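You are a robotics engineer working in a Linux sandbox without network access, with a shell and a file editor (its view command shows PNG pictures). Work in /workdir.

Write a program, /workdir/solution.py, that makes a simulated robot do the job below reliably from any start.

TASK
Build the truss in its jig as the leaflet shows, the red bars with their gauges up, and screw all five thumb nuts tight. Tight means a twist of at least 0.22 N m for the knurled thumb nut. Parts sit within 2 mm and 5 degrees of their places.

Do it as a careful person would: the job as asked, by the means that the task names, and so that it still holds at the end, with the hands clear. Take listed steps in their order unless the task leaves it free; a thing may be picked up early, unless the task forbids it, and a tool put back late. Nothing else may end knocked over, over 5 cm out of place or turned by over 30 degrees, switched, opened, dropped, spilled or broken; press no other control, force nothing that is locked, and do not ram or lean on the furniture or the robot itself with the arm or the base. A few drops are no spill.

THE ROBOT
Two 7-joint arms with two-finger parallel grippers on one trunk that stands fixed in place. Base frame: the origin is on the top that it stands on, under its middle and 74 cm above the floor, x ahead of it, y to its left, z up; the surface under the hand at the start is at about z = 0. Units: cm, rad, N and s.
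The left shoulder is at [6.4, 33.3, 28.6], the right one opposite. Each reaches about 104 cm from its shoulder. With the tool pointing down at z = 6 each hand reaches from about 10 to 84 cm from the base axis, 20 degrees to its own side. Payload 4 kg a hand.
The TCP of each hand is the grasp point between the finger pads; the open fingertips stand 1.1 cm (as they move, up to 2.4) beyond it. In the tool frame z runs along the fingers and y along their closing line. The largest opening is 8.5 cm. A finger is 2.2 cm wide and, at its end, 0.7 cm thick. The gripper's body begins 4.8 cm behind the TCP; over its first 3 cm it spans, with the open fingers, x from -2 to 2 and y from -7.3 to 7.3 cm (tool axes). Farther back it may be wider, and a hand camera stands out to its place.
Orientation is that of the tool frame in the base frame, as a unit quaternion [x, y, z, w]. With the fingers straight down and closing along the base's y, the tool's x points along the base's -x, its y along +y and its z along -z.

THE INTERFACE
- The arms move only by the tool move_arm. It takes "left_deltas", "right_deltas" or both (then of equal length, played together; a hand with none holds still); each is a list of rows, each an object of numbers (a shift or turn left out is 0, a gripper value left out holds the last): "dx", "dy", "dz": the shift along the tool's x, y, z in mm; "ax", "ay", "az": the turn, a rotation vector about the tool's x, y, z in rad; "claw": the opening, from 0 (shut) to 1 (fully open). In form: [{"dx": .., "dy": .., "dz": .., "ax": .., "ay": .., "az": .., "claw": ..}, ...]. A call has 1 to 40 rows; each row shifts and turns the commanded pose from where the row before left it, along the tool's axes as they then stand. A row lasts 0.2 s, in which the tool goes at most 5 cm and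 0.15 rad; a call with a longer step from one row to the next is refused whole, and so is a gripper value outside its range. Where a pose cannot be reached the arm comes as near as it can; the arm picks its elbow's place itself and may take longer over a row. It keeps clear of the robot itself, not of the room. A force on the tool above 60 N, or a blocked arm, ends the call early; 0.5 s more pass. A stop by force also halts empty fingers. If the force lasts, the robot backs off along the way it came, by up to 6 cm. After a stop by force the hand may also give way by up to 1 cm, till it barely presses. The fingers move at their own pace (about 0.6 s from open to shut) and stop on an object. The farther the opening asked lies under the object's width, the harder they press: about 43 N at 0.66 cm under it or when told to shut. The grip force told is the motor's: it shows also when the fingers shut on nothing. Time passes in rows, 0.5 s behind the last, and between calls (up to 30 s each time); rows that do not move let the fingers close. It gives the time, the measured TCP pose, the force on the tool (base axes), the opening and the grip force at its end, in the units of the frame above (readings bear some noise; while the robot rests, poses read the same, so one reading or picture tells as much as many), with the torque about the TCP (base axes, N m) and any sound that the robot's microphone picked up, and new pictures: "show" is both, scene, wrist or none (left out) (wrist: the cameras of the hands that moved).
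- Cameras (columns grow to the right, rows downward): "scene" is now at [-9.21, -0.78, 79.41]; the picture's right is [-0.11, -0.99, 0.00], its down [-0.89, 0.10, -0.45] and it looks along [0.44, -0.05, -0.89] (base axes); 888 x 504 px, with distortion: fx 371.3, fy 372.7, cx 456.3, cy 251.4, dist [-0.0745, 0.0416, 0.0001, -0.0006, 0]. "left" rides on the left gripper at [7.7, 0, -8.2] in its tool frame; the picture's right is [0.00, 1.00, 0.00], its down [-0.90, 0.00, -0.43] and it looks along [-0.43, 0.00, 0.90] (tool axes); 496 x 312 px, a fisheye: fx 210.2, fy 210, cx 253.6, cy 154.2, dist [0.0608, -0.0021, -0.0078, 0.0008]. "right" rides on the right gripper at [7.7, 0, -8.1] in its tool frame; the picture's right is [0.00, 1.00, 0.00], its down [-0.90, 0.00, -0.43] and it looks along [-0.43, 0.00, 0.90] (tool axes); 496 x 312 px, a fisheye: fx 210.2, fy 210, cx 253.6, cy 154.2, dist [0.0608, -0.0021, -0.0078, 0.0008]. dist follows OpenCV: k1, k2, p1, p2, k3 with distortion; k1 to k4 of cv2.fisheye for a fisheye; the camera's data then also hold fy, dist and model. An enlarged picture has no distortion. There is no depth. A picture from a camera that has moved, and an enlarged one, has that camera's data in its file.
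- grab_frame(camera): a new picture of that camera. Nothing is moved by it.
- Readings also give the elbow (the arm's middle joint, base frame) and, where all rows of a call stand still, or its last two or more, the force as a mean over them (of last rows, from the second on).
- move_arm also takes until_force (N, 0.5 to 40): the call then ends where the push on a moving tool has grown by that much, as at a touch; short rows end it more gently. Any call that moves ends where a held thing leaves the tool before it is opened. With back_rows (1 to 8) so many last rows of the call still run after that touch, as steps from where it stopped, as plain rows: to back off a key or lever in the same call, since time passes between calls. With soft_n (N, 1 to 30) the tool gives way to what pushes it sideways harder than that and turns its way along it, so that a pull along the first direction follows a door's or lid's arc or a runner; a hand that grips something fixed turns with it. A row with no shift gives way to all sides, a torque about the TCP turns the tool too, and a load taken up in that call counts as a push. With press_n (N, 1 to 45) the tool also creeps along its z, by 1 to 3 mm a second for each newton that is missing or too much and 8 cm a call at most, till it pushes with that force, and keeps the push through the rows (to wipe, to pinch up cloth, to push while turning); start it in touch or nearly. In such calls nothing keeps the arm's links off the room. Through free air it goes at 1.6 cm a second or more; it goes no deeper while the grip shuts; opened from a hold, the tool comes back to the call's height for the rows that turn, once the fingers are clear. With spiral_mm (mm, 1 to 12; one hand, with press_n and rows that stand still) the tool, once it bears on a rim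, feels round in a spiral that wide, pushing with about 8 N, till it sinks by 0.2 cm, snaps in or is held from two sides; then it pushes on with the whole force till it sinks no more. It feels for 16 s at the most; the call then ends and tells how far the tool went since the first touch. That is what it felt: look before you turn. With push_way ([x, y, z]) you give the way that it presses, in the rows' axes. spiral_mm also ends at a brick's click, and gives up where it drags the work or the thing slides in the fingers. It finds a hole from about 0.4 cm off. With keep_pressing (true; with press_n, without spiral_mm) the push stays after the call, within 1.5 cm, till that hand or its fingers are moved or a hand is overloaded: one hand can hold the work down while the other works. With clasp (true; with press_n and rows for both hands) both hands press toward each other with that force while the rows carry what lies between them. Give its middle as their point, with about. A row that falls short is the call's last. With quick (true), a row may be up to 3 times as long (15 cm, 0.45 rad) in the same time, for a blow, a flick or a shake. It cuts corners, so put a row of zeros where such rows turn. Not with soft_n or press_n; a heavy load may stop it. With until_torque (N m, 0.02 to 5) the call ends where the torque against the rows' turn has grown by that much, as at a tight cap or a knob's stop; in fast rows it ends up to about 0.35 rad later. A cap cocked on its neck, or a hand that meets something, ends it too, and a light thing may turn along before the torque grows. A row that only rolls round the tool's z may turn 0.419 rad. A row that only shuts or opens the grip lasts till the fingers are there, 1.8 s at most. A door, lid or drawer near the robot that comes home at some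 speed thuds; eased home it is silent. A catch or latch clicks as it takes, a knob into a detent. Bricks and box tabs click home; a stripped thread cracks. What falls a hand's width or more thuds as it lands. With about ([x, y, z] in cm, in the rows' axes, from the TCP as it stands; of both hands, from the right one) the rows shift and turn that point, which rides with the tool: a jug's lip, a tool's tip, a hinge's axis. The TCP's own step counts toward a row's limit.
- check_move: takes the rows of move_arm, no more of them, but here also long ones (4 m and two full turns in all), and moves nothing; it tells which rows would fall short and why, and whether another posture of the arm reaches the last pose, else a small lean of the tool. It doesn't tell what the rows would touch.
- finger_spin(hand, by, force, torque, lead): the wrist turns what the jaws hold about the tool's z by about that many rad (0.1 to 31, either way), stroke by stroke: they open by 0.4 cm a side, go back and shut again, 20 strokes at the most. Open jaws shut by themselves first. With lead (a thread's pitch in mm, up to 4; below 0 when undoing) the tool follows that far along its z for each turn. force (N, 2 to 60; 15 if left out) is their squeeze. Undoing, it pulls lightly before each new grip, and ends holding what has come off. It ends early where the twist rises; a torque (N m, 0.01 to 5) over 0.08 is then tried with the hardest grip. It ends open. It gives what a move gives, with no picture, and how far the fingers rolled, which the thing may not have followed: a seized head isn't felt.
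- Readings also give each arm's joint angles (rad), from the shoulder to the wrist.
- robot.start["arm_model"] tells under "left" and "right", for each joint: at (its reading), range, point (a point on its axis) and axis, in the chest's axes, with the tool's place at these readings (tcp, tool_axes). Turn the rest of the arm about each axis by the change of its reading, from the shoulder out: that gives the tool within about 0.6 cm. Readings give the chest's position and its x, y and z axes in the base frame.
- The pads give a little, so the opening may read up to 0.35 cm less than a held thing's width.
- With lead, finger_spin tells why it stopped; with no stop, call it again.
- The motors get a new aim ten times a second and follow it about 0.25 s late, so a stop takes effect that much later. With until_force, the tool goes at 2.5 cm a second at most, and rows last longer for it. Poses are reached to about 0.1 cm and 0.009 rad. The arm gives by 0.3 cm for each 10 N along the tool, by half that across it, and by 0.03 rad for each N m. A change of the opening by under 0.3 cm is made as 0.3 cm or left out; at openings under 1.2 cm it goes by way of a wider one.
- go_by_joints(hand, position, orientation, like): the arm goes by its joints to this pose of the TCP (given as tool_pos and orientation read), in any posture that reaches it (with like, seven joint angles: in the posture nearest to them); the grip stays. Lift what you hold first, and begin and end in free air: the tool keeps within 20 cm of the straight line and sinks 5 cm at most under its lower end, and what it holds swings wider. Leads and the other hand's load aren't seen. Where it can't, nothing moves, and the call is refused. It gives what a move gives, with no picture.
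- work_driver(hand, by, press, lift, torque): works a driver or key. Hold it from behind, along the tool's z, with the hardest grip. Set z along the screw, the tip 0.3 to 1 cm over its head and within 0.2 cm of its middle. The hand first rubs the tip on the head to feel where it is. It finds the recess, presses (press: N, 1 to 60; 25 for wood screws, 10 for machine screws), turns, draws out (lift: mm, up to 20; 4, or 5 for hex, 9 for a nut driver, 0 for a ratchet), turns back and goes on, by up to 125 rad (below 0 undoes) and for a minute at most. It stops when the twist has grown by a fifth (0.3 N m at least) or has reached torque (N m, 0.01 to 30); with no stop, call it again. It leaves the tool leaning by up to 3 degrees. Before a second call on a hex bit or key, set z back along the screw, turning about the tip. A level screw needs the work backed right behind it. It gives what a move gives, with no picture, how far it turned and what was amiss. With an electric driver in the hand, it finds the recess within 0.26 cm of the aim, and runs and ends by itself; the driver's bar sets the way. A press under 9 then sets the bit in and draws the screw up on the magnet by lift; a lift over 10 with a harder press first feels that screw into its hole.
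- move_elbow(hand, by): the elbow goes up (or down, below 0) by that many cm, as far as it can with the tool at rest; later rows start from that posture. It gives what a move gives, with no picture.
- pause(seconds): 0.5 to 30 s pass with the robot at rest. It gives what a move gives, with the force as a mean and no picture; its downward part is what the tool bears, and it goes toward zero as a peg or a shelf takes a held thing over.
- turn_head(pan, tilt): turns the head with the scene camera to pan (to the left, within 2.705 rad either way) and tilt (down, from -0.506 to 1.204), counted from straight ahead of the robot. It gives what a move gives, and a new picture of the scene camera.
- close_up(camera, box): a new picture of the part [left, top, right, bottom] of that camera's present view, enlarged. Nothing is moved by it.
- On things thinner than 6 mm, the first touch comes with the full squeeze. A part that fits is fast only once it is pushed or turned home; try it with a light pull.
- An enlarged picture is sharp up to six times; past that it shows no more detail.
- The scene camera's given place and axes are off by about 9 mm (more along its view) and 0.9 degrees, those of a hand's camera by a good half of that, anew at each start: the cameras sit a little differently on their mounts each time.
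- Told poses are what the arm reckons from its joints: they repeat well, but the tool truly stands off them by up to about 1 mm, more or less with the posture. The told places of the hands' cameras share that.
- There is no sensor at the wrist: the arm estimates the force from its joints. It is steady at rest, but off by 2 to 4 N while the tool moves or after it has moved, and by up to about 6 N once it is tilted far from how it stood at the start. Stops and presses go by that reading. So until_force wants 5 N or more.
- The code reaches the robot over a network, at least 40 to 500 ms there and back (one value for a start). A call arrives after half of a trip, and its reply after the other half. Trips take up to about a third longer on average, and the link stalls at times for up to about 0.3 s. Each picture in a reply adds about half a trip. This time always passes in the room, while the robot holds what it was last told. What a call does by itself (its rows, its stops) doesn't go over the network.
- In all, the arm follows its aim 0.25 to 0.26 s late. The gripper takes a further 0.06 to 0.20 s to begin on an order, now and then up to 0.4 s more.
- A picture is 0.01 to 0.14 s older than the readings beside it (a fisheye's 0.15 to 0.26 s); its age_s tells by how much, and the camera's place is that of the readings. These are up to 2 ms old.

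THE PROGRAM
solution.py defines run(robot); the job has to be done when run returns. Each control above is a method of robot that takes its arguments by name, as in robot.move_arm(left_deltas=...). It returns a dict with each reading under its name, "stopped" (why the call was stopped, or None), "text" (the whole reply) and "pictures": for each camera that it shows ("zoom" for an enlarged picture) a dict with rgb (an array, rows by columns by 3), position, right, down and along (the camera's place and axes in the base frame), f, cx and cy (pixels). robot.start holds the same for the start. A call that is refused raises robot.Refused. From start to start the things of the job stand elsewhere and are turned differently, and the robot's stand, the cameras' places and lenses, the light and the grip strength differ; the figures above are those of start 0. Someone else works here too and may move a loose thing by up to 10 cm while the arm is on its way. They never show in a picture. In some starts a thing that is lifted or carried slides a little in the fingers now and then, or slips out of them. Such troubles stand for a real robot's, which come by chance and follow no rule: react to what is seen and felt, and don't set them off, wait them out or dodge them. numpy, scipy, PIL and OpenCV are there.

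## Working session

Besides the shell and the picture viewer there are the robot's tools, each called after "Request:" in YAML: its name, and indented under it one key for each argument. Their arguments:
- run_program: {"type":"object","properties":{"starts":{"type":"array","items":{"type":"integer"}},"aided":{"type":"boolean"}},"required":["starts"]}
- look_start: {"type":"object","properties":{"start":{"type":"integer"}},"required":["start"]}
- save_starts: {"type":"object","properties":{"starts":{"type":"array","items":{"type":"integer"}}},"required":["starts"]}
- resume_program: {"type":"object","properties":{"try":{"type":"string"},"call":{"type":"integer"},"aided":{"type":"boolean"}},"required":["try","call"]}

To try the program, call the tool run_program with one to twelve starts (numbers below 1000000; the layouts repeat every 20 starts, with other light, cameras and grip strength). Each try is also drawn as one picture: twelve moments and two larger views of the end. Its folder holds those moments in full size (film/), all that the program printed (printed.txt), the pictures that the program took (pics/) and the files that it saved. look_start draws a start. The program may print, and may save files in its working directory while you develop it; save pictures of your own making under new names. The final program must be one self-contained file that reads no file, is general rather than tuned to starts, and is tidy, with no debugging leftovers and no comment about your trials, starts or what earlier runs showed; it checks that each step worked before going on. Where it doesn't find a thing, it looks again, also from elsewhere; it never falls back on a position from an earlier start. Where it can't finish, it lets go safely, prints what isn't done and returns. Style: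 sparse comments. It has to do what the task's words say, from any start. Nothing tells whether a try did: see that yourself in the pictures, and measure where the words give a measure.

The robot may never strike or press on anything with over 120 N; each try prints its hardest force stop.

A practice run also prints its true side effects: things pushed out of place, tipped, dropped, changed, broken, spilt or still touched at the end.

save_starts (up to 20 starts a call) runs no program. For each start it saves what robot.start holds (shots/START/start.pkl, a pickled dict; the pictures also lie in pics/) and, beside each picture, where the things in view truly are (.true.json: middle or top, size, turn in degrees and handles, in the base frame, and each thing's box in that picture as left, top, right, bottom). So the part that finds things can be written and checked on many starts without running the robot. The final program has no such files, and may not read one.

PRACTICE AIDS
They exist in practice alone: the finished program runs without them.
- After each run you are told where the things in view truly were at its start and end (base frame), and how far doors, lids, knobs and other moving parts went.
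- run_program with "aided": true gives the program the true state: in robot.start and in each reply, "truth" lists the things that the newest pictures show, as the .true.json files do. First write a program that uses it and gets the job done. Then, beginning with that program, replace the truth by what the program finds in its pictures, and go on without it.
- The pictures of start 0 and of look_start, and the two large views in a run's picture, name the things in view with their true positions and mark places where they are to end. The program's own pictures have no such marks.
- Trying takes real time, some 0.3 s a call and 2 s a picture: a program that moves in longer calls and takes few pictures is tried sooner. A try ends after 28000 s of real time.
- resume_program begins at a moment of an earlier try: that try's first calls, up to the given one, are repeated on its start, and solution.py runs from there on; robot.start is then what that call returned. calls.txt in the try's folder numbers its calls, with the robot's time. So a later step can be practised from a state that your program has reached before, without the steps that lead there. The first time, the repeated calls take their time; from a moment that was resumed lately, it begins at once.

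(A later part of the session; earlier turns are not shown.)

```bash
cd /workdir && cat src/b_vision.py
```

```text
# ---------------------------------------------------------------- seeing

def camera_pose(picture):
    pose = shift(*picture["position"])
    axes = np.array([picture["right"], picture["down"], picture["along"]]).T
    pose[:3, :3] = Rotation.from_matrix(axes).as_matrix()
    return pose


def sample(image, pixels):
    pixels = np.asarray(pixels, np.float32)
    if not len(pixels):
        return np.zeros((0,) + image.shape[2:])
    grid = pixels.reshape(len(pixels), -1, 2)
    values = cv2.remap(image, grid, None, cv2.INTER_LINEAR, borderMode=cv2.BORDER_REPLICATE)
    return values.reshape(pixels.shape[:-1] + image.shape[2:])


def correlate(image, kernel):
    return cv2.filter2D(image, -1, kernel, borderType=cv2.BORDER_CONSTANT)


def likeness(rgb, colour):
    r, g, b = np.moveaxis(np.log(rgb + 20.0), -1, 0)
    if colour == "white":
        return np.minimum(np.minimum(r, g), b)
    if colour == "black":
        return -g
    if colour == "blue":
        return np.minimum(b - r, 2 * (b - g))
    if colour == "red":
        return r - g - np.maximum(g - b, 0)
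    if colour == "green":
        return g - np.maximum(r, b)
    return np.minimum(r, g) - b - np.maximum(r - g - 0.35, 0)


class View:
    """An undistorted picture with the pose of its camera."""

    def __init__(self, picture, correction):
        self.rgb = cv2.GaussianBlur(picture["rgb"].astype(np.float32), (0, 0), 0.7)
        self.f = picture["f"]
        self.centre = np.array([picture["cx"], picture["cy"]]) - 0.5
        self.told = camera_pose(picture)
        self.pose = self.told @ correction
        self.tool = None
        self.clear = np.zeros(self.rgb.shape[:2], np.uint8)
        self.clear[3:-3, 3:-3] = 1
        self.tints = {}

    def tint(self, colour):
        if colour not in self.tints:
            self.tints[colour] = likeness(self.rgb, colour)
        return self.tints[colour]

    def local(self, points):
        return (points - self.pose[:3, 3]) @ self.pose[:3, :3]

    def project(self, points):
        local = self.local(points)
        return local[..., :2] / np.maximum(local[..., 2:], 0.3) * self.f + self.centre

    def on_plane(self, pixels, z):
        rays = np.c_[(np.atleast_2d(pixels) - self.centre) / self.f, np.ones(len(np.atleast_2d(pixels)))]
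        rays = rays @ self.pose[:3, :3].T
        return self.pose[:3, 3] + rays * (z - self.pose[2, 3]) / np.minimum(rays[:, 2:], -0.3)

    def without(self, solids):
        """The mask of what is seen past these convex solids."""
        clear = self.clear.copy()
        for solid in solids:
            hull = cv2.convexHull(np.clip(self.project(solid), -9999, 9999).round().astype(np.int32))
            cv2.fillConvexPoly(clear, hull, 0)
            cv2.polylines(clear, [hull], True, 0, 3)
        return clear


def solids_at(kind, pose):
    return [apply(pose, solid) for solid in kind.solids]


def facing_edges(view, kind, pose, by_colour=False):
    """The model edges that can be seen from the camera; by colour, a near side face counts with the part."""
    edges = kind.edges.copy()
    ray = apply(inv(pose), view.pose[:3, 3]) - edges[:, :3]
    ray /= ray[:, 2:]
    outer, facing = edges[:, 6] > 1, ray[:, 0] * edges[:, 4] - ray[:, 1] * edges[:, 3]
    feet = edges[outer & (facing > 0.2 / kind.face)] * (1, 1, 0, 1, 1, 1, 1)
    if by_colour and kind not in (PLATE, NESTED):
        edges[outer & (facing > 0), 2] *= 0.1 if kind in (JIG, HANGER) else 0.5
    if kind is NUT:
        slant = ray[:, :2] * (kind.height - kind.face)
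        behind_knob = outer & (norm(edges[:, :2] + slant) < KNOB + 0.08)
        on_flange = (edges[:, 6] < 0.3) & (facing < 0.08) & (norm(edges[:, :2] - slant) < FLANGE + 0.05)
        edges = edges[~behind_knob & ~on_flange]
    elif kind in (PLATE, NESTED):
        pin = ~outer & (edges[:, 2] == kind.face)
        edges = edges[(np.where(pin, -facing, facing) > -0.1 * norm(ray[:, :2])) | (outer & (kind is PLATE))]
    if kind in (HANGER, NUT) and not by_colour:
        edges = np.vstack([edges, feet])
    return moved_edges(pose, edges)


def trace_edges(view, edges, colour, reach):
    """Looks across each model edge for the nearest strong step: of the part's colour, or with none of any."""
    pixels = view.project(edges[:, :3])
    along = view.project(edges[:, :3] + 0.01 * edges[:, 3:6]) - pixels
    along /= norm(along)[:, None] + 1e-12
    inward = along[:, ::-1] * [1, -1]
    steps = np.arange(-np.ceil(reach) - 1.5, np.ceil(reach) + 2, 0.5)
    grid = (pixels[:, None, None] + steps[:, None, None] * inward[:, None, None]
            + np.array([-1.2, 0, 1.2])[:, None] * along[:, None, None])
    if colour:
        profile = sample(view.tint(colour), grid).mean(2)
        slope = (profile[:, 2:] - profile[:, :-2]) / 0.025
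    else:
        profile = sample(view.rgb, grid).mean(2)
        slope = norm(profile[:, 2:] - profile[:, :-2]) / np.minimum(1.5 + 0.04 * profile.mean((1, 2)), 5)[:, None]
    before, here, after, steps = slope[:, :-2], slope[:, 1:-1], slope[:, 2:], steps[2:-2]
    peak = (here >= before) & (here > after) & (here > 1) & (here > 0.25 * here.max(1, keepdims=True))
    merit = peak * np.sqrt(np.abs(here)) * np.exp(-(steps / reach) ** 2)
    best = np.arange(len(edges)), merit.argmax(1)
    bend = np.minimum(before[best] - 2 * here[best] + after[best], -1e-6)
    found = merit[best] > 0
    offset = np.where(found, steps[best[1]] + 0.25 * (before[best] - after[best]) / bend, 0)
    return pixels + inward * offset[:, None], inward, found


@dataclass
class Fit:
    pose: np.ndarray
    support: float = 0.0    # share of the visible model edges that the picture bears out
    seen: float = 0.0       # share of the model edges that are visible
    matches: tuple = None   # model points, their pixels, edge normals


FREE = (1.5, 1.5, 1.5, 0.3, 0.3, 0.3)
STEADY = (0.4, 0.4, 0.08, 0.006, 0.006, 0.02)


def fit_pose(view, kind, guess, slack=FREE, search=0.5, clear=None, frame=None, start=None):
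    """Fits a model's edges to the picture. slack is the doubt about the guess, in the axes of frame."""
    clear = view.clear if clear is None else clear
    frame = guess @ shift(z=kind.face) if frame is None else frame
    stiffness = np.diag(1 / np.square(slack))
    pose = guess if start is None else start
    scale = view.f / max(view.local(frame[:3, 3])[2], 5.0)
    reach = max(search * scale, 3.0)
    stages = []
    while reach > 2.9:
        stages.append((kind.colour, reach))
        reach *= 0.65
    for colour, reach in stages + [(None, 2.5), (None, 2.0)]:
        edges = facing_edges(view, kind, pose, colour)
        size = edges[:, 6] * view.f / np.maximum(view.local(edges[:, :3])[:, 2], 1.0)
        edges = edges[(size > max(1.5 * reach, 3.5)) | (edges[:, 6] > 1)]
        visible = sample(clear, view.project(edges[:, :3])) > 0
        if visible.sum() < 10:
            if colour:
                continue
            return Fit(pose)
        targets, normals, found = trace_edges(view, edges[visible], colour, reach)
        model = apply(inv(pose), edges[visible, :3])
        for spread in (reach / 2, reach / 3, reach / 4):
            points = apply(pose, model)
            local = view.local(points)
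            error = ((view.project(points) - targets) * normals).sum(1)
            slope = np.c_[normals, -(normals * local[:, :2]).sum(1) / local[:, 2]] * view.f / local[:, 2:]
            slope = slope @ view.pose[:3, :3].T @ frame[:3, :3]
            moved = inv(frame) @ pose @ inv(guess) @ frame
            jacobian = np.c_[slope, np.cross(apply(inv(frame), points) - moved[:3, 3], slope)]
            weight = found / (1 + (error / spread) ** 2) ** 2 / (reach / 2.5) ** 2
            step = -np.linalg.solve(jacobian.T * weight @ jacobian + stiffness,
                                    jacobian.T @ (weight * error) + stiffness @ np.r_[moved[:3, 3], rotvec(moved)])
            moved[:3, :3] = turn(*step[3:])[:3, :3] @ moved[:3, :3]
            moved[:3, 3] += step[:3]
            pose = frame @ moved @ inv(frame) @ guess
    good = found & (np.abs(error) < max(0.9, 0.03 * scale))
    return Fit(pose, good.mean(), visible.mean(), (model[good], targets[good], normals[good]))


def likely_places(view, kind, base, most):
    """Level poses on the plane z = base at which a patch of the kind's colour and outline shows."""
    cell, rim = (0.5, 2.0) if kind is JIG else (0.2, 0.6)
    z, eye = base + kind.face, view.pose[:3, 3]
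    rows, columns = view.clear.shape
    corners = view.on_plane([[0, 0], [columns, 0], [0, rows], [columns, rows]], z)[:, :2]
    sight = (3.0 if kind is JIG else 1.2) * eye[2]
    low = np.max([corners.min(0), eye[:2] - sight, (0, -70)], 0)
    high = np.min([corners.max(0), eye[:2] + sight, (65, 70)], 0)
    if (high - low).min() < 5:
        return []
    xs, ys = np.meshgrid(np.arange(low[0], high[0], cell), np.arange(low[1], high[1], cell))
    pixels = view.project(np.dstack([xs, ys, np.full(xs.shape, z)]))
    valid = sample(view.clear, pixels).astype(np.float32)
    plan = sample(cv2.GaussianBlur(view.rgb, (0, 0), 0.3 * cell * view.f / eye[2]), pixels)
    tint = likeness(plan, kind.colour)
    tint = (tint - np.median(tint)) * valid
    across, down = (cv2.Sobel(np.log(plan + 20), -1, *order, scale=1 / 8) for order in ((1, 0), (0, 1)))
    weight = valid / ((across ** 2 + down ** 2).sum(2) + 0.002)
    grain = (across ** 2 - down ** 2).sum(2) * weight, (2 * across * down).sum(2) * weight

    half = int((norm(kind.outline).max() + rim) / cell) + 1
    disc = cv2.getStructuringElement(cv2.MORPH_ELLIPSE, (2 * round(rim / cell) + 1,) * 2)
    border = kind.edges[kind.edges[:, 6] > 1]
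    best, best_angle = np.zeros(xs.shape, np.float32), np.zeros(xs.shape)
    spacing = {PLATE: 0.175, HANGER: 0.2, NUT: 1.0}.get(kind, 0.0785)
    for angle in np.arange(0, 2 * PI / max(kind.symmetry, 2), spacing):
        inside = np.zeros((2 * half + 1,) * 2, np.float32)
        outline = kind.outline @ turn(z=angle)[:2, :2].T / cell + half
        cv2.fillConvexPoly(inside, (outline * 16).round().astype(np.int32), 1, shift=4)
        around = cv2.dilate(inside, disc) - inside
        score = np.minimum(1.5 * correlate(tint, inside / inside.sum() - around / around.sum()), 0.5)
        edges = moved_edges(turn(z=angle), border)
        at, twice = (edges[:, 1::-1] / cell + half).round().astype(int), 2 * np.arctan2(edges[:, 4], edges[:, 3])
        for field, values in zip(grain, (np.cos(twice), np.sin(twice))):
            kernel = np.zeros_like(inside)
            np.add.at(kernel, tuple(at.T), -values / len(edges))
            score += correlate(field, kernel)
        better = score > best
        best[better], best_angle[better] = score[better], angle
    places = []
    while len(places) < most and best.max() > (0.3 if kind is JIG else 0.85):
        at = np.unravel_index(best.argmax(), best.shape)
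        places.append(shift(xs[at], ys[at], base) @ turn(z=best_angle[at]))
        outline = (kind.outline @ places[-1][:2, :2].T / cell + at[::-1]).round().astype(np.int32)
        cv2.fillConvexPoly(best, outline, 0)
        cv2.polylines(best, [outline], True, 0, 7)
    return places


def find_jig(view, hint=None):
    middle = shift(*JIG.outline.mean(0))

    def guesses():
        if hint is not None:
            yield hint
        for place in likely_places(view, JIG, 0.0, 3):
            yield from (place, place @ middle @ turn(z=PI) @ inv(middle))

    best = Fit(hint)
    for guess in guesses():
        fit = fit_pose(view, JIG, guess, (2, 2, 2, 0.03, 0.03, 0.1), 2.0, frame=guess @ middle)
        if fit.support > best.support and fit.seen > 0.4:
            best = fit
        if best.support > 0.85:
            break
    return best if best.support > 0.42 else None


def has_colour(view, kind, pose, share):
    """Whether the face has the kind's colour, and stands out by it along this share of its border."""
    border = moved_edges(pose, kind.edges[kind.edges[:, 6] > 1])
    if kind in BARS:
        border = border[norm(border[:, :3] - pose[:3, 3]) < 4.6]
    inward = np.cross(pose[:3, 2], border[:, 3:6])
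    inner, outer = (view.project(border[:, :3] + depth * inward) for depth in (0.25, -0.6))
    visible = sample(view.clear, inner) > 0
    if visible.sum() < 8:
        return False
    face, ground = (sample(view.rgb, pixels[visible]) for pixels in (inner, outer))
    tint = likeness(face, kind.colour)
    if kind.colour == "white" and np.ptp(np.log(np.median(face, 0) + 20)) > 0.2:
        return False
    least = {"white": 4.7, "blue": 0.3, "red": 0.35, "green": 0.27, "yellow": 0.18}[kind.colour]
    stands_out = np.mean(tint - likeness(ground, kind.colour) > 0.08)
    return np.median(tint) > least and stands_out >= share


def best_fit(view, kind, guess, starts, **options):
    """Fits from one start after another till a fit is beyond doubt."""
    best = Fit(guess)
    for start in starts:
        fit = fit_pose(view, kind, start if guess is None else guess, start=start, **options)
        if fit.support > best.support + 0.01 and fit.seen > (0.06 if kind is JIG else 0.3):
            best = fit
        if best.support > 0.92:
            break
    return best


def fit_expected(view, kind, guess, firm, loose, starts, margin=0.1, **options):
    """Keeps the fit close to the guess, unless the picture speaks clearly for another pose."""
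    other = best_fit(view, kind, guess, starts, slack=loose, search=0.4, **options)
    close = best_fit(view, kind, guess, [guess, other.pose], slack=firm, search=0.12, **options)
    close.other = other.other = other  #DEV
    return close if close.support > other.support - margin else other


def fit_loose(view, kind, place):
    face = shift(z=kind.face)
    starts = [place, place @ turn(z=PI)] if kind is HANGER else [place]
    tips = [(0, 0.12), (0, -0.12), (0, 0.25), (0, -0.25)] if kind in BARS else ring(0.28, 6)
    starts += [start @ face @ turn(*tip) @ inv(face) for tip in tips for start in starts]
    fit = best_fit(view, kind, None, starts, slack=(1.5, 1.5, 1.0, 0.04 if kind in BARS else 0.3, 0.3, 0.3), search=0.6)
    return fit if fit.support > 0.7 and has_colour(view, kind, fit.pose, 0.65 if kind in BARS else 0.4) else None


def find_parts(view, kind, rise=0.0):
    base = rise + (1.6 if kind.height < 1 else 0.8)
    fits = (fit_loose(view, kind, place) for place in likely_places(view, kind, base, kind.count + 2))
    least = 0.7 if kind in (HANGER, NUT) else 0.84
    return [fit for fit in fits if fit and fit.support > least and fit.seen > 0.7 and -1.2 < fit.pose[2, 3] < 5.5]


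def calibrate(views, fits, known=None):
    """Finds how a camera really sits, from a known jig or, along with the jig, from views at several rolls."""
    def unpack(p):
        return shift(*p[:3]) @ turn(*p[3:6]), shift(p[6], p[7]) @ turn(z=p[8]) if known is None else known

    def errors(p):
        correction, jig = unpack(p)
        parts = [p[:3] / 1.0, p[3:6] / 0.02]
        for view, (model, targets, normals) in zip(views, (fit.matches for fit in fits)):
            view.pose = view.told @ correction
            parts.append(((view.project(apply(jig, model)) - targets) * normals).sum(1))
        return np.concatenate(parts)

    start = np.r_[np.zeros(6), fits[0].pose[:2, 3], heading(fits[0].pose)][:9 if known is None else 6]
    rough = least_squares(errors, start, x_scale="jac")
    fine = least_squares(errors, rough.x, x_scale="jac", loss="soft_l1", f_scale=0.5)
    return unpack(fine.x)
```

```bash
cd /workdir && cat src/c_arm.py && sed -n 1,400p src/d_job.py
```

```text
# ---------------------------------------------------------------- moving

class Trouble(Exception):
    """A step did not go as meant."""


WRIST = 30.95               # from the wrist's centre to the TCP
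NEAR_BOX = (138, 40, 370, 272)
WIDE_BOX = (74, 4, 434, 244)


class Arm:
    def __init__(self, robot, name):
        self.robot, self.name = robot, name
        self.side = 1 if name == "left" else -1
        joints = np.array(robot.start["arm_model"][name]["point"]) + robot.start["chest position"]
        self.shoulder = np.r_[joints[0, :2], joints[1, 2]]
        self.correction = np.eye(4)
        self.note(robot.start)
        self.aim = self.tool
        self.mount = None

    def note(self, reply):
        self.reply = reply
        self.tool = shift(*self.reading("tool_pos"))
        self.tool[:3, :3] = Rotation.from_quat(self.reading("orientation")).as_matrix()
        self.gap = self.reading("finger_gap")

    def reading(self, what):
        return self.reply[f"{self.name}_{what}"]

    def look(self, box=NEAR_BOX):
        picture = self.robot.close_up(camera=self.name, box=list(box))["pictures"]["zoom"]
        view = View(picture, self.correction)
        if self.mount is None:
            self.note(self.robot.pause(seconds=0.5))
            self.mount = inv(self.tool) @ view.told
        view.tool = view.told @ inv(self.mount)
        view.clear = view.without(apply(view.tool, solid) for solid in hand_solids(self.gap))
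        keep(view, self)  #DEV
        return view

    def polar(self, pose):
        """Wrist radius and bearing round the shoulder, TCP height, roll from the bearing, and lean."""
        wrist = pose[:3, 3] - WRIST * pose[:3, 2] - self.shoulder
        bearing = np.arctan2(wrist[1], wrist[0])
        upright = turn(z=-bearing) @ pose @ DOWN
        roll = heading(upright)
        return np.r_[norm(wrist[:2]), bearing, pose[2, 3], roll, rotvec(upright @ turn(z=-roll))[:2]]

    def from_polar(self, radius, bearing, z, roll, lean_x=0.0, lean_y=0.0):
        pose = turn(z=bearing) @ turn(lean_x, lean_y) @ turn(z=roll) @ DOWN
        pose[:2, 3] = self.shoulder[:2] + radius * np.array([np.cos(bearing), np.sin(bearing)]) + WRIST * pose[:2, 2]
        pose[2, 3] = z
        return pose

    def stretch(self, pose):
        return norm(pose[:3, 3] - WRIST * pose[:3, 2] - self.shoulder)

    def route(self, goals, height, start=None):
        """Up to the height, across by way of the goals but wide of the shoulder, and down to the last."""
        stops = np.array([self.polar(pose) for pose in [self.aim if start is None else start, *goals]])
        stops[:, 2] = np.maximum(stops[:, 2], height)
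        if start is None and abs(stops[0, 3]) > 2.3 and stops[0, 3] * self.side * self.reading("joint angles")[6] > 0:
            stops[0, 3] -= 2 * PI * np.sign(stops[0, 3])
        path = []
        for a, b in zip(stops, stops[1:]):
            first, last = a[0] * np.exp(1j * a[1]), b[0] * np.exp(1j * b[1])
            legs = int(max(abs(b[1] - a[1]) / 0.3, abs(b[3] - a[3]) / 0.7, norm(b[4:] - a[4:]) / 0.2)) + 1
            for share in np.linspace(0, 1, legs + 1):
                wrist = first + (last - first) * share
                radius = max(abs(wrist), min(a[0], b[0], 28.0))
                path.append(self.from_polar(radius, np.angle(wrist), *(a + (b - a) * share)[2:]))
        return path + [goals[-1]]

    def rows(self, path, step, swing):
        rows, here = [], self.aim
        for goal in path:
            travel, spin = goal[:3, 3] - here[:3, 3], rotvec(inv(here) @ goal)
            count = int(np.ceil(max(norm(travel) / step, norm(spin) / swing) - 1e-4))
            for i in range(count):
                axes = (here @ turn(*spin * i / count))[:3, :3]
                values = np.r_[10 * travel @ axes, spin] / count
                rows.append(dict(zip(("dx", "dy", "dz", "ax", "ay", "az"), values.tolist())))
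            here = goal
        return rows

    def can_follow(self, path):
        rows = self.rows(path, 100.0, 1.5)
        try:
            return not rows or "short" not in self.robot.check_move(**{f"{self.name}_deltas": rows})["text"]
        except self.robot.Refused:
            return False

    def send(self, rows, **options):
        for first in range(0, len(rows), 40):
            self.note(self.robot.move_arm(**{f"{self.name}_deltas": rows[first:first + 40]}, **options))
            if self.reply["stopped"] or "short" in self.reply["text"]: log('   stop', (self.reply["stopped"] or '').split(';')[0].replace('the force on the tool changed by as much as was asked', 'touch'), [l for l in self.reply["text"].splitlines() if 'short' in l])  #DEV
            if self.reply["stopped"]:
                break
        return self.reply["stopped"]

    def follow(self, path, step=4.0, swing=0.145, gap=None, rest=0, **options):
        """Moves through the poses; returns why it stopped early, or None."""
        rows = self.rows(path, step, swing) + [{} for _ in range(rest)] or [{}]
        if gap is not None:
            rows[0]["claw"] = gap / OPENING
        stopped = self.send(rows, **options)
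        self.aim = path[-1].copy()
        if apart(self.aim, self.tool) > 0.6 or askew(self.aim, self.tool) > 0.04:
            self.aim = self.tool
            return stopped or "out of reach"
        if stopped or abs(self.aim[2, 3] - self.tool[2, 3]) > 0.6 + 0.04 * options.get("until_force", 0):
            self.aim[2, 3] = self.tool[2, 3]
            return stopped or "out of reach"
        if rest:
            drift = inv(self.aim) @ self.tool
            self.aim = self.aim @ shift(*0.4 * drift[:3, 3]) @ turn(*0.3 * rotvec(drift))
        return None

    def go(self, path, **options):
        stopped = self.follow(path, **options)
        if stopped:
            raise Trouble(f"the {self.name} arm stopped: {stopped}")

    def grip(self, gap):
        self.send([{"claw": float(np.clip(gap / OPENING, 0, 1))}])

    def home(self):
        return self.from_polar(33.0, 0.8 * self.side, 30.0, 0.0)

    def unwind(self):
        """Takes the plain elbow-up posture, high above the table."""
        radius, bearing, _, roll = self.polar(self.aim)[:4]
        self.follow([shift(z=max(0.0, 14 - self.aim[2, 3])) @ self.aim,
                     self.from_polar(min(radius, 36.0), bearing, 36.0, roll)])
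        for outward in (0.4, 0.0, 0.8, -0.4):
            goal = self.from_polar(36.0, outward * self.side, 36.0, 0.0)
            try:
                self.note(self.robot.go_by_joints(
                    hand=self.name, position=goal[:3, 3].tolist(),
                    orientation=Rotation.from_matrix(goal[:3, :3]).as_quat().tolist(),
                    like=[-outward, 0.12, 0.0, 1.56, 0.0, 1.46, 0.0]))
            except self.robot.Refused:
                continue
            self.aim = self.tool if self.reply["stopped"] else goal
            return


# ---------------------------------------------------------------- the job

CARRY = 9.0                 # height of the TCP over the work
PLAY = 1.6                  # how much wider than a part the fingers open
LOOK = 5.5                  # how far above a grasp the hand takes its close look
PITCH = 0.1
TIGHT = 0.4                 # N m
JIG_VIEWS = [(-1.8, 0, 4.4, 22), (-0.9, 9, 3, 13), (0.0, 0, 9, 20), (0.9, -9, 3, 13), (1.8, 0, 1, 16)]   # roll, x, y, z


@dataclass(eq=False)
class Seat:
    kind: Kind
    pose: np.ndarray        # in the jig's frame
    nodes: tuple = ()       # the plates that carry it
    filled: bool = False
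    tight: bool = False
    checked: bool = False   # looked at once more before the nuts go on
    lift: float = 0.0       # how far a nut has yet to go down
    tries: int = 0

    @property
    def done(self):
        return self.tight if self.kind is NUT else self.filled


@dataclass(eq=False)
class Part:
    kind: Kind
    pose: np.ndarray
    support: float
    clutter: np.ndarray     # spots nearby that fingers should keep off


@dataclass(eq=False)
class Held:
    arm: Arm
    kind: Kind
    pose: np.ndarray        # in the tool's frame
    width: float
    bumped: bool = False


def leaflet():
    seats = [Seat(PLATE, shift(*node, BOARD_TOP)) for node in NODES]
    for kind, pairs in ((CHORD, [(0, 1), (1, 2), (3, 4)]), (PLAIN, [(3, 1), (4, 2)]), (GAUGED, [(0, 3), (1, 4)])):
        for a, b in pairs:
            dx, dy = NODES[b] - NODES[a]
            seats.append(Seat(kind, shift(*(NODES[a] + NODES[b]) / 2, PLATE_TOP) @ turn(z=np.arctan2(dy, dx)), (a, b)))
    seats.append(Seat(HANGER, shift(0, -3.27, PLATE_TOP) @ turn(z=PI / 2), (1,)))
    return seats + [Seat(NUT, shift(*node, BAR_TOP), (i,)) for i, node in enumerate(NODES)]


def spare_spots(kind):
    x, y = (8.5, -4.9) if kind in BARS else (13.6, 11.6)
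    return [Seat(kind, shift(side * x, y, BOARD_TOP) @ turn(z=angle))
            for side in (1, -1) for angle in (np.arange(6) * PI / 3 if kind is HANGER else [0.0])]


def seen_part(view, kind, fit):
    spots = np.vstack([ring(radius, 24, *fit.pose[:2, 3]) for radius in (2.9, 3.6, 4.3)])
    spots = np.c_[spots, np.full(len(spots), fit.pose[2, 3] + 0.7)]
    red, green, blue = np.log(sample(view.rgb, view.project(spots)) + 20).T
    cloth = (np.maximum(red, blue) - green > 0.25) & (sample(view.clear, view.project(spots)) > 0)
    return Part(kind, fit.pose, fit.support, spots[cloth])


def near(parts, part):
    return [other for other in parts if other.kind is part.kind and apart(other.pose, part.pose) < 1.5]


def misfit(kind, pose, target):
    """How far any point of the part's outline is from its place: sideways, and in height."""
    offsets = apply(kind.like(pose, target), prism(kind.outline, 0, 0)) - apply(target, prism(kind.outline, 0, 0))
    return norm(offsets[:, :2]).max(), np.abs(offsets[:, 2]).max()


def cheapest(options):
    """The options of finite cost, best first, without their costs."""
    return [option[1:] for option in sorted(options, key=lambda option: option[0]) if option[0] < np.inf]


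def crowding(obstacles, tool, width):
    """How near the open fingers would come to other things, or how far into them."""
    points = apply(inv(tool), obstacles)
    points = np.abs(points[points[:, 2] < fingertip(width), :2])
    outside = points[points[:, 1] > width / 2] - (1.1, (width + PLAY) / 2 + 0.8)
    return (0.6 - norm(np.maximum(outside, 0)) - np.minimum(outside.max(1), 0)).max(initial=0.0)


class Job:
    def __init__(self, robot):
        self.robot = robot
        self.arms = [Arm(robot, "left"), Arm(robot, "right")]
        self.seats = leaflet()
        self.loose = []
        self.duds = []          # sightings that came to nothing
        self.jig = None
        self.back = 0.0         # the leaflet's foot stands behind this x
        self.lens = robot.start["pictures"]["scene"]
        self.scene_correction = np.eye(4)
        self.held = None

    # ------------------------------------------------------------ planning

    def strain(self, arm, tool):
        """How ill a tool pose suits the arm and the room; infinite where it cannot be."""
        stretch = arm.stretch(tool)
        if not 24.9 < stretch < 71.5:
            return np.inf
        corners = apply(tool, HAND_CORNERS)
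        room = min(corners[:, 2].min() - 4.0, norm(corners[:, :2] - (1, 0)).min() - 5.0,
                   (0.87 * (self.back - corners[:, 0]) + 0.5 * corners[:, 2] + 99 * (corners[:, 2] > 29)).min(),
                   *(norm(corners[:, :2] - other.shoulder[:2]).min() - 6.0 for other in self.arms))
        roll, sideways, inward = arm.polar(tool)[3:]
        if room < 0 or abs(roll) > 2.7:
            return np.inf
        excess = np.maximum([2 - room, 27 - stretch, stretch - 62, abs(roll) - 2.0, inward], 0)
        return excess @ (0.4, 0.15, 0.06, 1.0, 1.5) + 0.06 * abs(roll) + 0.5 * abs(sideways)

    def hover(self, goal, seat):
        """From here the camera sees both what the hand holds and where it belongs."""
        ahead = goal[:2, 0] / norm(goal[:2, 0])
        lead = max(((self.jig @ self.seats[node].pose - goal)[:2, 3] @ ahead for node in seat.nodes), default=0.0)
        return shift(*min(lead - 2.5, -0.5) * ahead, max(CARRY - goal[2, 3], 3.0)) @ goal

    def placings(self, arm, seat, hold):
        """The part's poses at the seat, best first, each with its cost."""
        options = []
        for k in range(seat.kind.symmetry):
            place = self.jig @ seat.pose @ turn(z=2 * PI * k / seat.kind.symmetry)
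            goal = place @ inv(hold)
            tools = [goal, self.hover(goal, seat)]
            if seat.kind is NUT and seat.nodes:
                tools += [place @ turn(z=-angle) @ inv(hold) for angle in (0.8, 1.6, 2.4)]
            options.append((2 * np.mean([self.strain(arm, tool) for tool in tools]), place))
        return sorted(options, key=lambda option: option[0])

    def obstacles(self, part):
        """Points on the things round the part."""
        things = [(other.kind, other.pose) for other in self.loose if other is not part]
        things += [(seat.kind, self.jig @ seat.pose) for seat in self.seats if seat.filled] + [(JIG, self.jig)]
        points = np.vstack([apply(pose, np.vstack([kind.edges[:, :3], *kind.solids])) for kind, pose in things])
        return np.vstack([points[norm(points - part.pose[:3, 3]) < 8], part.clutter])

    def pickings(self, part, seat):
        """Ways to take the part, best first; the best let it go straight to the seat."""
        options, obstacles = [], self.obstacles(part)
        for arm, grasp in product(self.arms, [*grasps(part.kind), *underhand_grasps(part.kind)]):
            tool = part.pose @ grasp.pose
            slant = PI - tilt(tool)
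            if slant > 0.8:
                continue
            cost = grasp.cost + self.strain(arm, tool) + self.strain(arm, shift(z=LOOK) @ tool)
            if cost < np.inf:
                cost += 6 * crowding(obstacles, tool, grasp.width) + (5 if grasp.underhand else 1.5) * abs(tool[2, 1])
                cost += self.placings(arm, seat, inv(grasp.pose))[0][0] if grasp.direct else 1.0 + 2 * slant ** 2
                options.append((cost + 0.004 * apart(arm.aim, tool) + 0.03 * askew(arm.aim, tool), arm, grasp))
        log('  options', len(options), [(round(c, 2), a.name, round(PI - tilt(g.pose), 2), round(g.cost, 2)) for c, a, g in sorted(options, key=lambda o: o[0])[:3]])  #DEV
        return cheapest(options)

    def way(self, arm, goal, then=(), height=CARRY):
        """A clear path to the goal from which the arm can go on through the further poses, or None."""
        for other in self.arms:
            if other is not arm:
                self.park(other)
        middle = arm.from_polar(40.0, -0.9 * arm.side, 12.0, 0.0)
        for goals, level in (([goal], height), ([goal], height + 7), ([middle, goal], height)):
            path = arm.route(goals, level)
            if all(self.clear_of_leaflet(pose) for pose in path[1:-1]) and arm.can_follow(path + list(then)):
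                return path
        log('  no way', arm.name, goal[:3, 3], arm.polar(goal))  #DEV
        return None

    def clear_of_leaflet(self, tool):
        x, _, z = apply(tool, HAND_CORNERS).T
        return ((x < self.back + 0.577 * z) | (z > 29)).all()

    def park(self, arm):
        home = arm.home()
        if apart(arm.aim, home) > 3 and arm.follow(arm.route([home], 16.0)):
            arm.unwind()
            arm.follow(arm.route([home], 16.0))

    def straighten(self, arm):
        joints = arm.reading("joint angles")
        if abs(joints[2]) > 1.3 or abs(joints[4]) > 1.3:
            log('  straighten', joints)  #DEV
            arm.unwind()

    # ------------------------------------------------------------ finding

    def scene_view(self, offset, width):
        box = np.array([offset - width / 2, 0.04 - 0.28 * width, offset + width / 2, 0.04 + 0.28 * width])
        box = box * self.lens["f"] + [self.lens["cx"], self.lens["cy"]] * 2
        picture = self.robot.close_up(camera="scene", box=box.round().astype(int).tolist())["pictures"]["zoom"]
        view = View(picture, self.scene_correction)
        keep(view, None)  #DEV
        return view

    def set_jig(self, pose):
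        self.jig = shift(*pose[:2, 3]) @ turn(z=heading(pose))
        self.back = max(self.back, solids_at(JIG, self.jig)[0][:, 0].max() + 0.5)

    def overlook(self, arm, roll, x=0.0, y=4.4, height=20.0):
        spot = apply(self.jig, [x, y, height])
        bearing = np.arctan2(*(spot - arm.shoulder)[1::-1])
        goal = shift(*spot) @ turn(z=bearing + roll) @ shift(x=-3.5) @ DOWN
        radius, *rest = arm.polar(goal)
        path = self.way(arm, arm.from_polar(np.clip(radius, 26, 62), *rest))
        if path is None:
            return None
        arm.go(path, gap=None if self.held else OPENING, rest=2)
        return arm.look(WIDE_BOX)

    def spot_jig(self):
        for width in (1.1, 0.75, 1.6):
            fit = find_jig(self.scene_view(0.0, width))
            if fit:
                return self.set_jig(fit.pose)
        for arm in self.arms:
            for view in self.sweep(arm):
                fit = find_jig(view)
                if fit:
                    return self.set_jig(fit.pose)
        raise Trouble("the jig is not to be seen")

    def calibrate_hand(self, arm):
        views, fits = [], []
        for roll, *spot in 3 * JIG_VIEWS:
            view = self.overlook(arm, roll * arm.side, *spot)
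            fit = view and find_jig(view, self.jig)
            if not fit or fit.support < 0.7:
                continue
            if misfit(JIG, fit.pose, self.jig)[0] > 4.0:
                views, fits = [], []
            self.set_jig(fit.pose)
            views, fits = views[-4:] + [view], fits[-4:] + [fit]
            if len(views) == len(JIG_VIEWS):
                correction, jig = calibrate(views, fits)
                checks = [fit_pose(view, JIG, jig, STEADY) for view in views]
                log('cal', arm.name, correction[:3, 3], rotvec(correction), jig[:2, 3], round(heading(jig), 4), [(round(c.support, 2), round(misfit(JIG, c.pose, jig)[0], 2)) for c in checks])  #DEV
                if all(check.support > 0.7 and misfit(JIG, check.pose, jig)[0] < 0.4 for check in checks):
                    arm.correction = correction
                    return self.set_jig(jig)
        raise Trouble(f"the {arm.name} hand's camera does not make out the jig")

    def prepare(self):
        for arm in self.arms:
            arm.unwind()
        self.robot.turn_head(pan=0.0, tilt=1.1)
        self.spot_jig()
        for arm in self.arms[::-1]:
            self.calibrate_hand(arm)
        self.park(self.arms[0])
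        view = self.scene_view(-apply(self.jig, [0, 4.4, 0])[1] / 88, 0.7)
        fit = find_jig(view, self.jig)
        if fit and misfit(JIG, fit.pose, self.jig)[0] < 6:
            self.scene_correction = calibrate([view], [fit], self.jig)[0]
        log('scene cal', fit and fit.support, self.scene_correction[:3, 3])  #DEV
        self.survey(KINDS)

    def is_built_in(self, view, kind, pose):
        """Whether the line of sight leads to a part in its seat, however far off the part seems."""
        ray = pose[:3, 3] - view.pose[:3, 3]
        places = [shift(z=seat.lift) @ self.jig @ seat.pose for seat in self.seats if seat.filled and seat.kind is kind]
        return any(misfit(kind, shift(*ray * (place - pose)[2, 3] / ray[2]) @ pose, place)[0] < 1.5 for place in places)

    def loose_in(self, view, kind, rise=0.0):
        return [seen_part(view, kind, fit) for fit in find_parts(view, kind, rise)
                if not self.is_built_in(view, kind, fit.pose)]

    def take_stock(self, view, kinds):
        for kind in kinds:
            for part in self.loose_in(view, kind) + self.loose_in(view, kind, 2.0):
                if not near(self.loose, part) and len(near(self.duds, part)) < 2:
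                    self.loose.append(part)
                    log('  found', kind.name, part.pose[:3, 3], round(tilt(part.pose), 2), round(part.support, 2))  #DEV
                    if part.support > 0.86:
                        self.back = max(self.back, solids_at(kind, part.pose)[0][:, 0].max())

    def survey(self, kinds):
        for arm in self.arms:
            self.park(arm)
        self.loose = [part for part in self.loose if part.kind not in kinds]
        for offset in (-0.32, 0.32):
            self.take_stock(self.scene_view(offset, 0.9), kinds)

    def sweep(self, arm):
        """Hand camera views of the jig and of the table round the arm's foot."""
        for roll, x, y, _ in JIG_VIEWS[1:4] if self.jig is not None else []:
            if view := self.overlook(arm, roll, x, y, 18.0):
                yield view
        for radius, outward in ((42, -0.8), (29, -0.9), (29, -0.3), (40, 0.3), (29, 0.4), (29, 1.0)):
            path = self.way(arm, arm.from_polar(radius, outward * arm.side, 21.0, 0.0))
            if path:
                arm.go(path, gap=OPENING, rest=2)
                yield arm.look(WIDE_BOX)

    def next_part(self, kind):
        """A part of the kind: first any that lies on the jig, then the surest and nearest."""
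        def of_kind():
            return [part for part in self.loose if part.kind is kind]

        def rank(part):
            spot = (inv(self.jig) @ part.pose)[:2, 3]
            on_jig = (JIG.outline.min(0) < spot).all() and (spot < JIG.outline.max(0)).all()
            return len(near(self.duds, part)), not on_jig, part.support < 0.87, apart(part.pose, self.jig)

        if not of_kind():
            self.survey([kind])
        for arm in self.arms if kind in (PLATE, HANGER) else self.arms[::-1]:
            views = self.sweep(arm)
            while not of_kind() and (view := next(views, None)):
                self.take_stock(view, [kind])
        if not of_kind():
            self.duds = []
            raise Trouble(f"no {kind.name} is to be found")
        return min(of_kind(), key=rank)

    def built(self, but=()):
        return [solid for seat in self.seats if seat.filled and seat not in but
                for solid in solids_at(seat.kind, self.jig @ seat.pose)]

    def locate(self, view, seat, hidden):
        """Where the seat is in this close view, going by the jig and by the plates that carry it."""
        def near_part(solids):
            clear = view.without(solids + hidden)
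            clear[int(0.72 * len(clear)):] = 0
            return clear

        starts = [shift(x, y) @ self.jig for x, y in [(0, 0), *ring(0.25, 6)]]
        fit = best_fit(view, JIG, self.jig, starts, slack=STEADY, search=0.25, clear=near_part(self.built()),
                       frame=self.jig @ seat.pose)
        log('   jig', round(fit.support, 2), round(fit.seen, 2), (fit.pose @ seat.pose - self.jig @ seat.pose)[:3, 3], rotvec(inv(self.jig) @ fit.pose))  #DEV
        if fit.support < 0.55 or misfit(JIG, fit.pose, self.jig)[0] > 0.6:
            return None
        if fit.support > 0.8:
            self.set_jig(0.6 * self.jig + 0.4 * fit.pose)
        places = []
        for node in seat.nodes:
            nest = self.seats[node].pose
            plate = fit_pose(view, NESTED, fit.pose @ nest, (0.1, 0.1, 0.02, 0.003, 0.003, 0.03), 0.15,
                             near_part(self.built(self.seats[:5])))
            log('   plate', node, round(plate.support, 2), round(plate.seen, 2), (inv(fit.pose @ nest) @ plate.pose)[:3, 3], round(heading(inv(fit.pose @ nest) @ plate.pose), 3))  #DEV
            places.append((plate.pose @ inv(nest) if plate.support > 0.65 and plate.seen > 0.4 else fit.pose) @ seat.pose)
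        if len(places) < 2:
            return places[0] if places else fit.pose @ seat.pose
        a, b = (apply(inv(fit.pose) @ place, [x, 0, 0]) for place, x in zip(places, (-5, 5)))
        return fit.pose @ shift(*(a + b) / 2) @ turn(z=np.arctan2(b[1] - a[1], b[0] - a[0]))

    def refind_jig(self, arm):
        for roll in (0.0, 1.2, -1.2):
            view = self.overlook(arm, roll)
            fit = view and find_jig(view, self.jig)
            if fit:
                log('  jig again', fit.support, fit.pose[:3, 3] - self.jig[:3, 3])  #DEV
                return self.set_jig(fit.pose)
        raise Trouble("the jig is not where it was")

    def measure_hold(self, view):
        """Measures how the part sits in the fingers."""
        arm, kind, hold = self.held.arm, self.held.kind, self.held.pose
        guess = view.tool @ hold
        frame = view.tool @ shift(z=hold[2, 3] - kind.face)
        slides = [shift(), shift(x=0.7), shift(x=-0.7), shift(z=0.5), *(turn(y=y) for y in (0.15, -0.15, 0.35, -0.35))]
        fit = fit_expected(view, kind, guess, (0.15, 0.1, 0.15, 0.005, 0.004, 0.02), (0.6, 0.1, 0.4, 0.01, 0.2, 0.02),
                           [frame @ slide @ inv(frame) @ guess for slide in slides],
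                           0.02 if self.held.bumped else 0.08, frame=frame)
        log('   hold', round(fit.support, 2), round(fit.seen, 2), (inv(view.tool) @ fit.pose - hold)[:3, 3], rotvec(inv(view.tool) @ fit.pose @ inv(hold)), 'gap', arm.gap, 'free', round(fit.other.support, 2), rotvec(inv(view.tool) @ fit.other.pose @ inv(hold))[1].round(3))  #DEV
        if fit.support < 0.5 or arm.gap < kind.width - 0.5:
            raise Trouble(f"the {kind.name} is not in the fingers as it was")
        self.held.pose = inv(view.tool) @ kind.like(fit.pose, guess)
        return self.held.pose

    # ------------------------------------------------------------ handling

    def approach(self, part, seat):
        for arm, grasp in self.pickings(part, seat)[:8]:
            self.straighten(arm)
            if path := self.way(arm, shift(z=LOOK) @ part.pose @ grasp.pose, [part.pose @ grasp.pose]):
                arm.go(path, gap=grasp.width + PLAY, rest=2)
                return arm, grasp
        self.duds.append(part)
        raise Trouble(f"a {part.kind.name} lies out of reach")

    def look_again(self, arm, part):
        kind = part.kind
        self.loose.remove(part)
        view = arm.look()
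        fit = fit_loose(view, kind, part.pose)
        if fit and fit.support > 0.88 and not self.is_built_in(view, kind, fit.pose):
            parts = [seen_part(view, kind, fit)]
        elif not (parts := self.loose_in(view, kind, max(part.pose[2, 3] - 1.6, 0.0))):
            view = arm.look(WIDE_BOX)
            parts = self.loose_in(view, kind)
        if not parts:
            self.duds.append(part)
```

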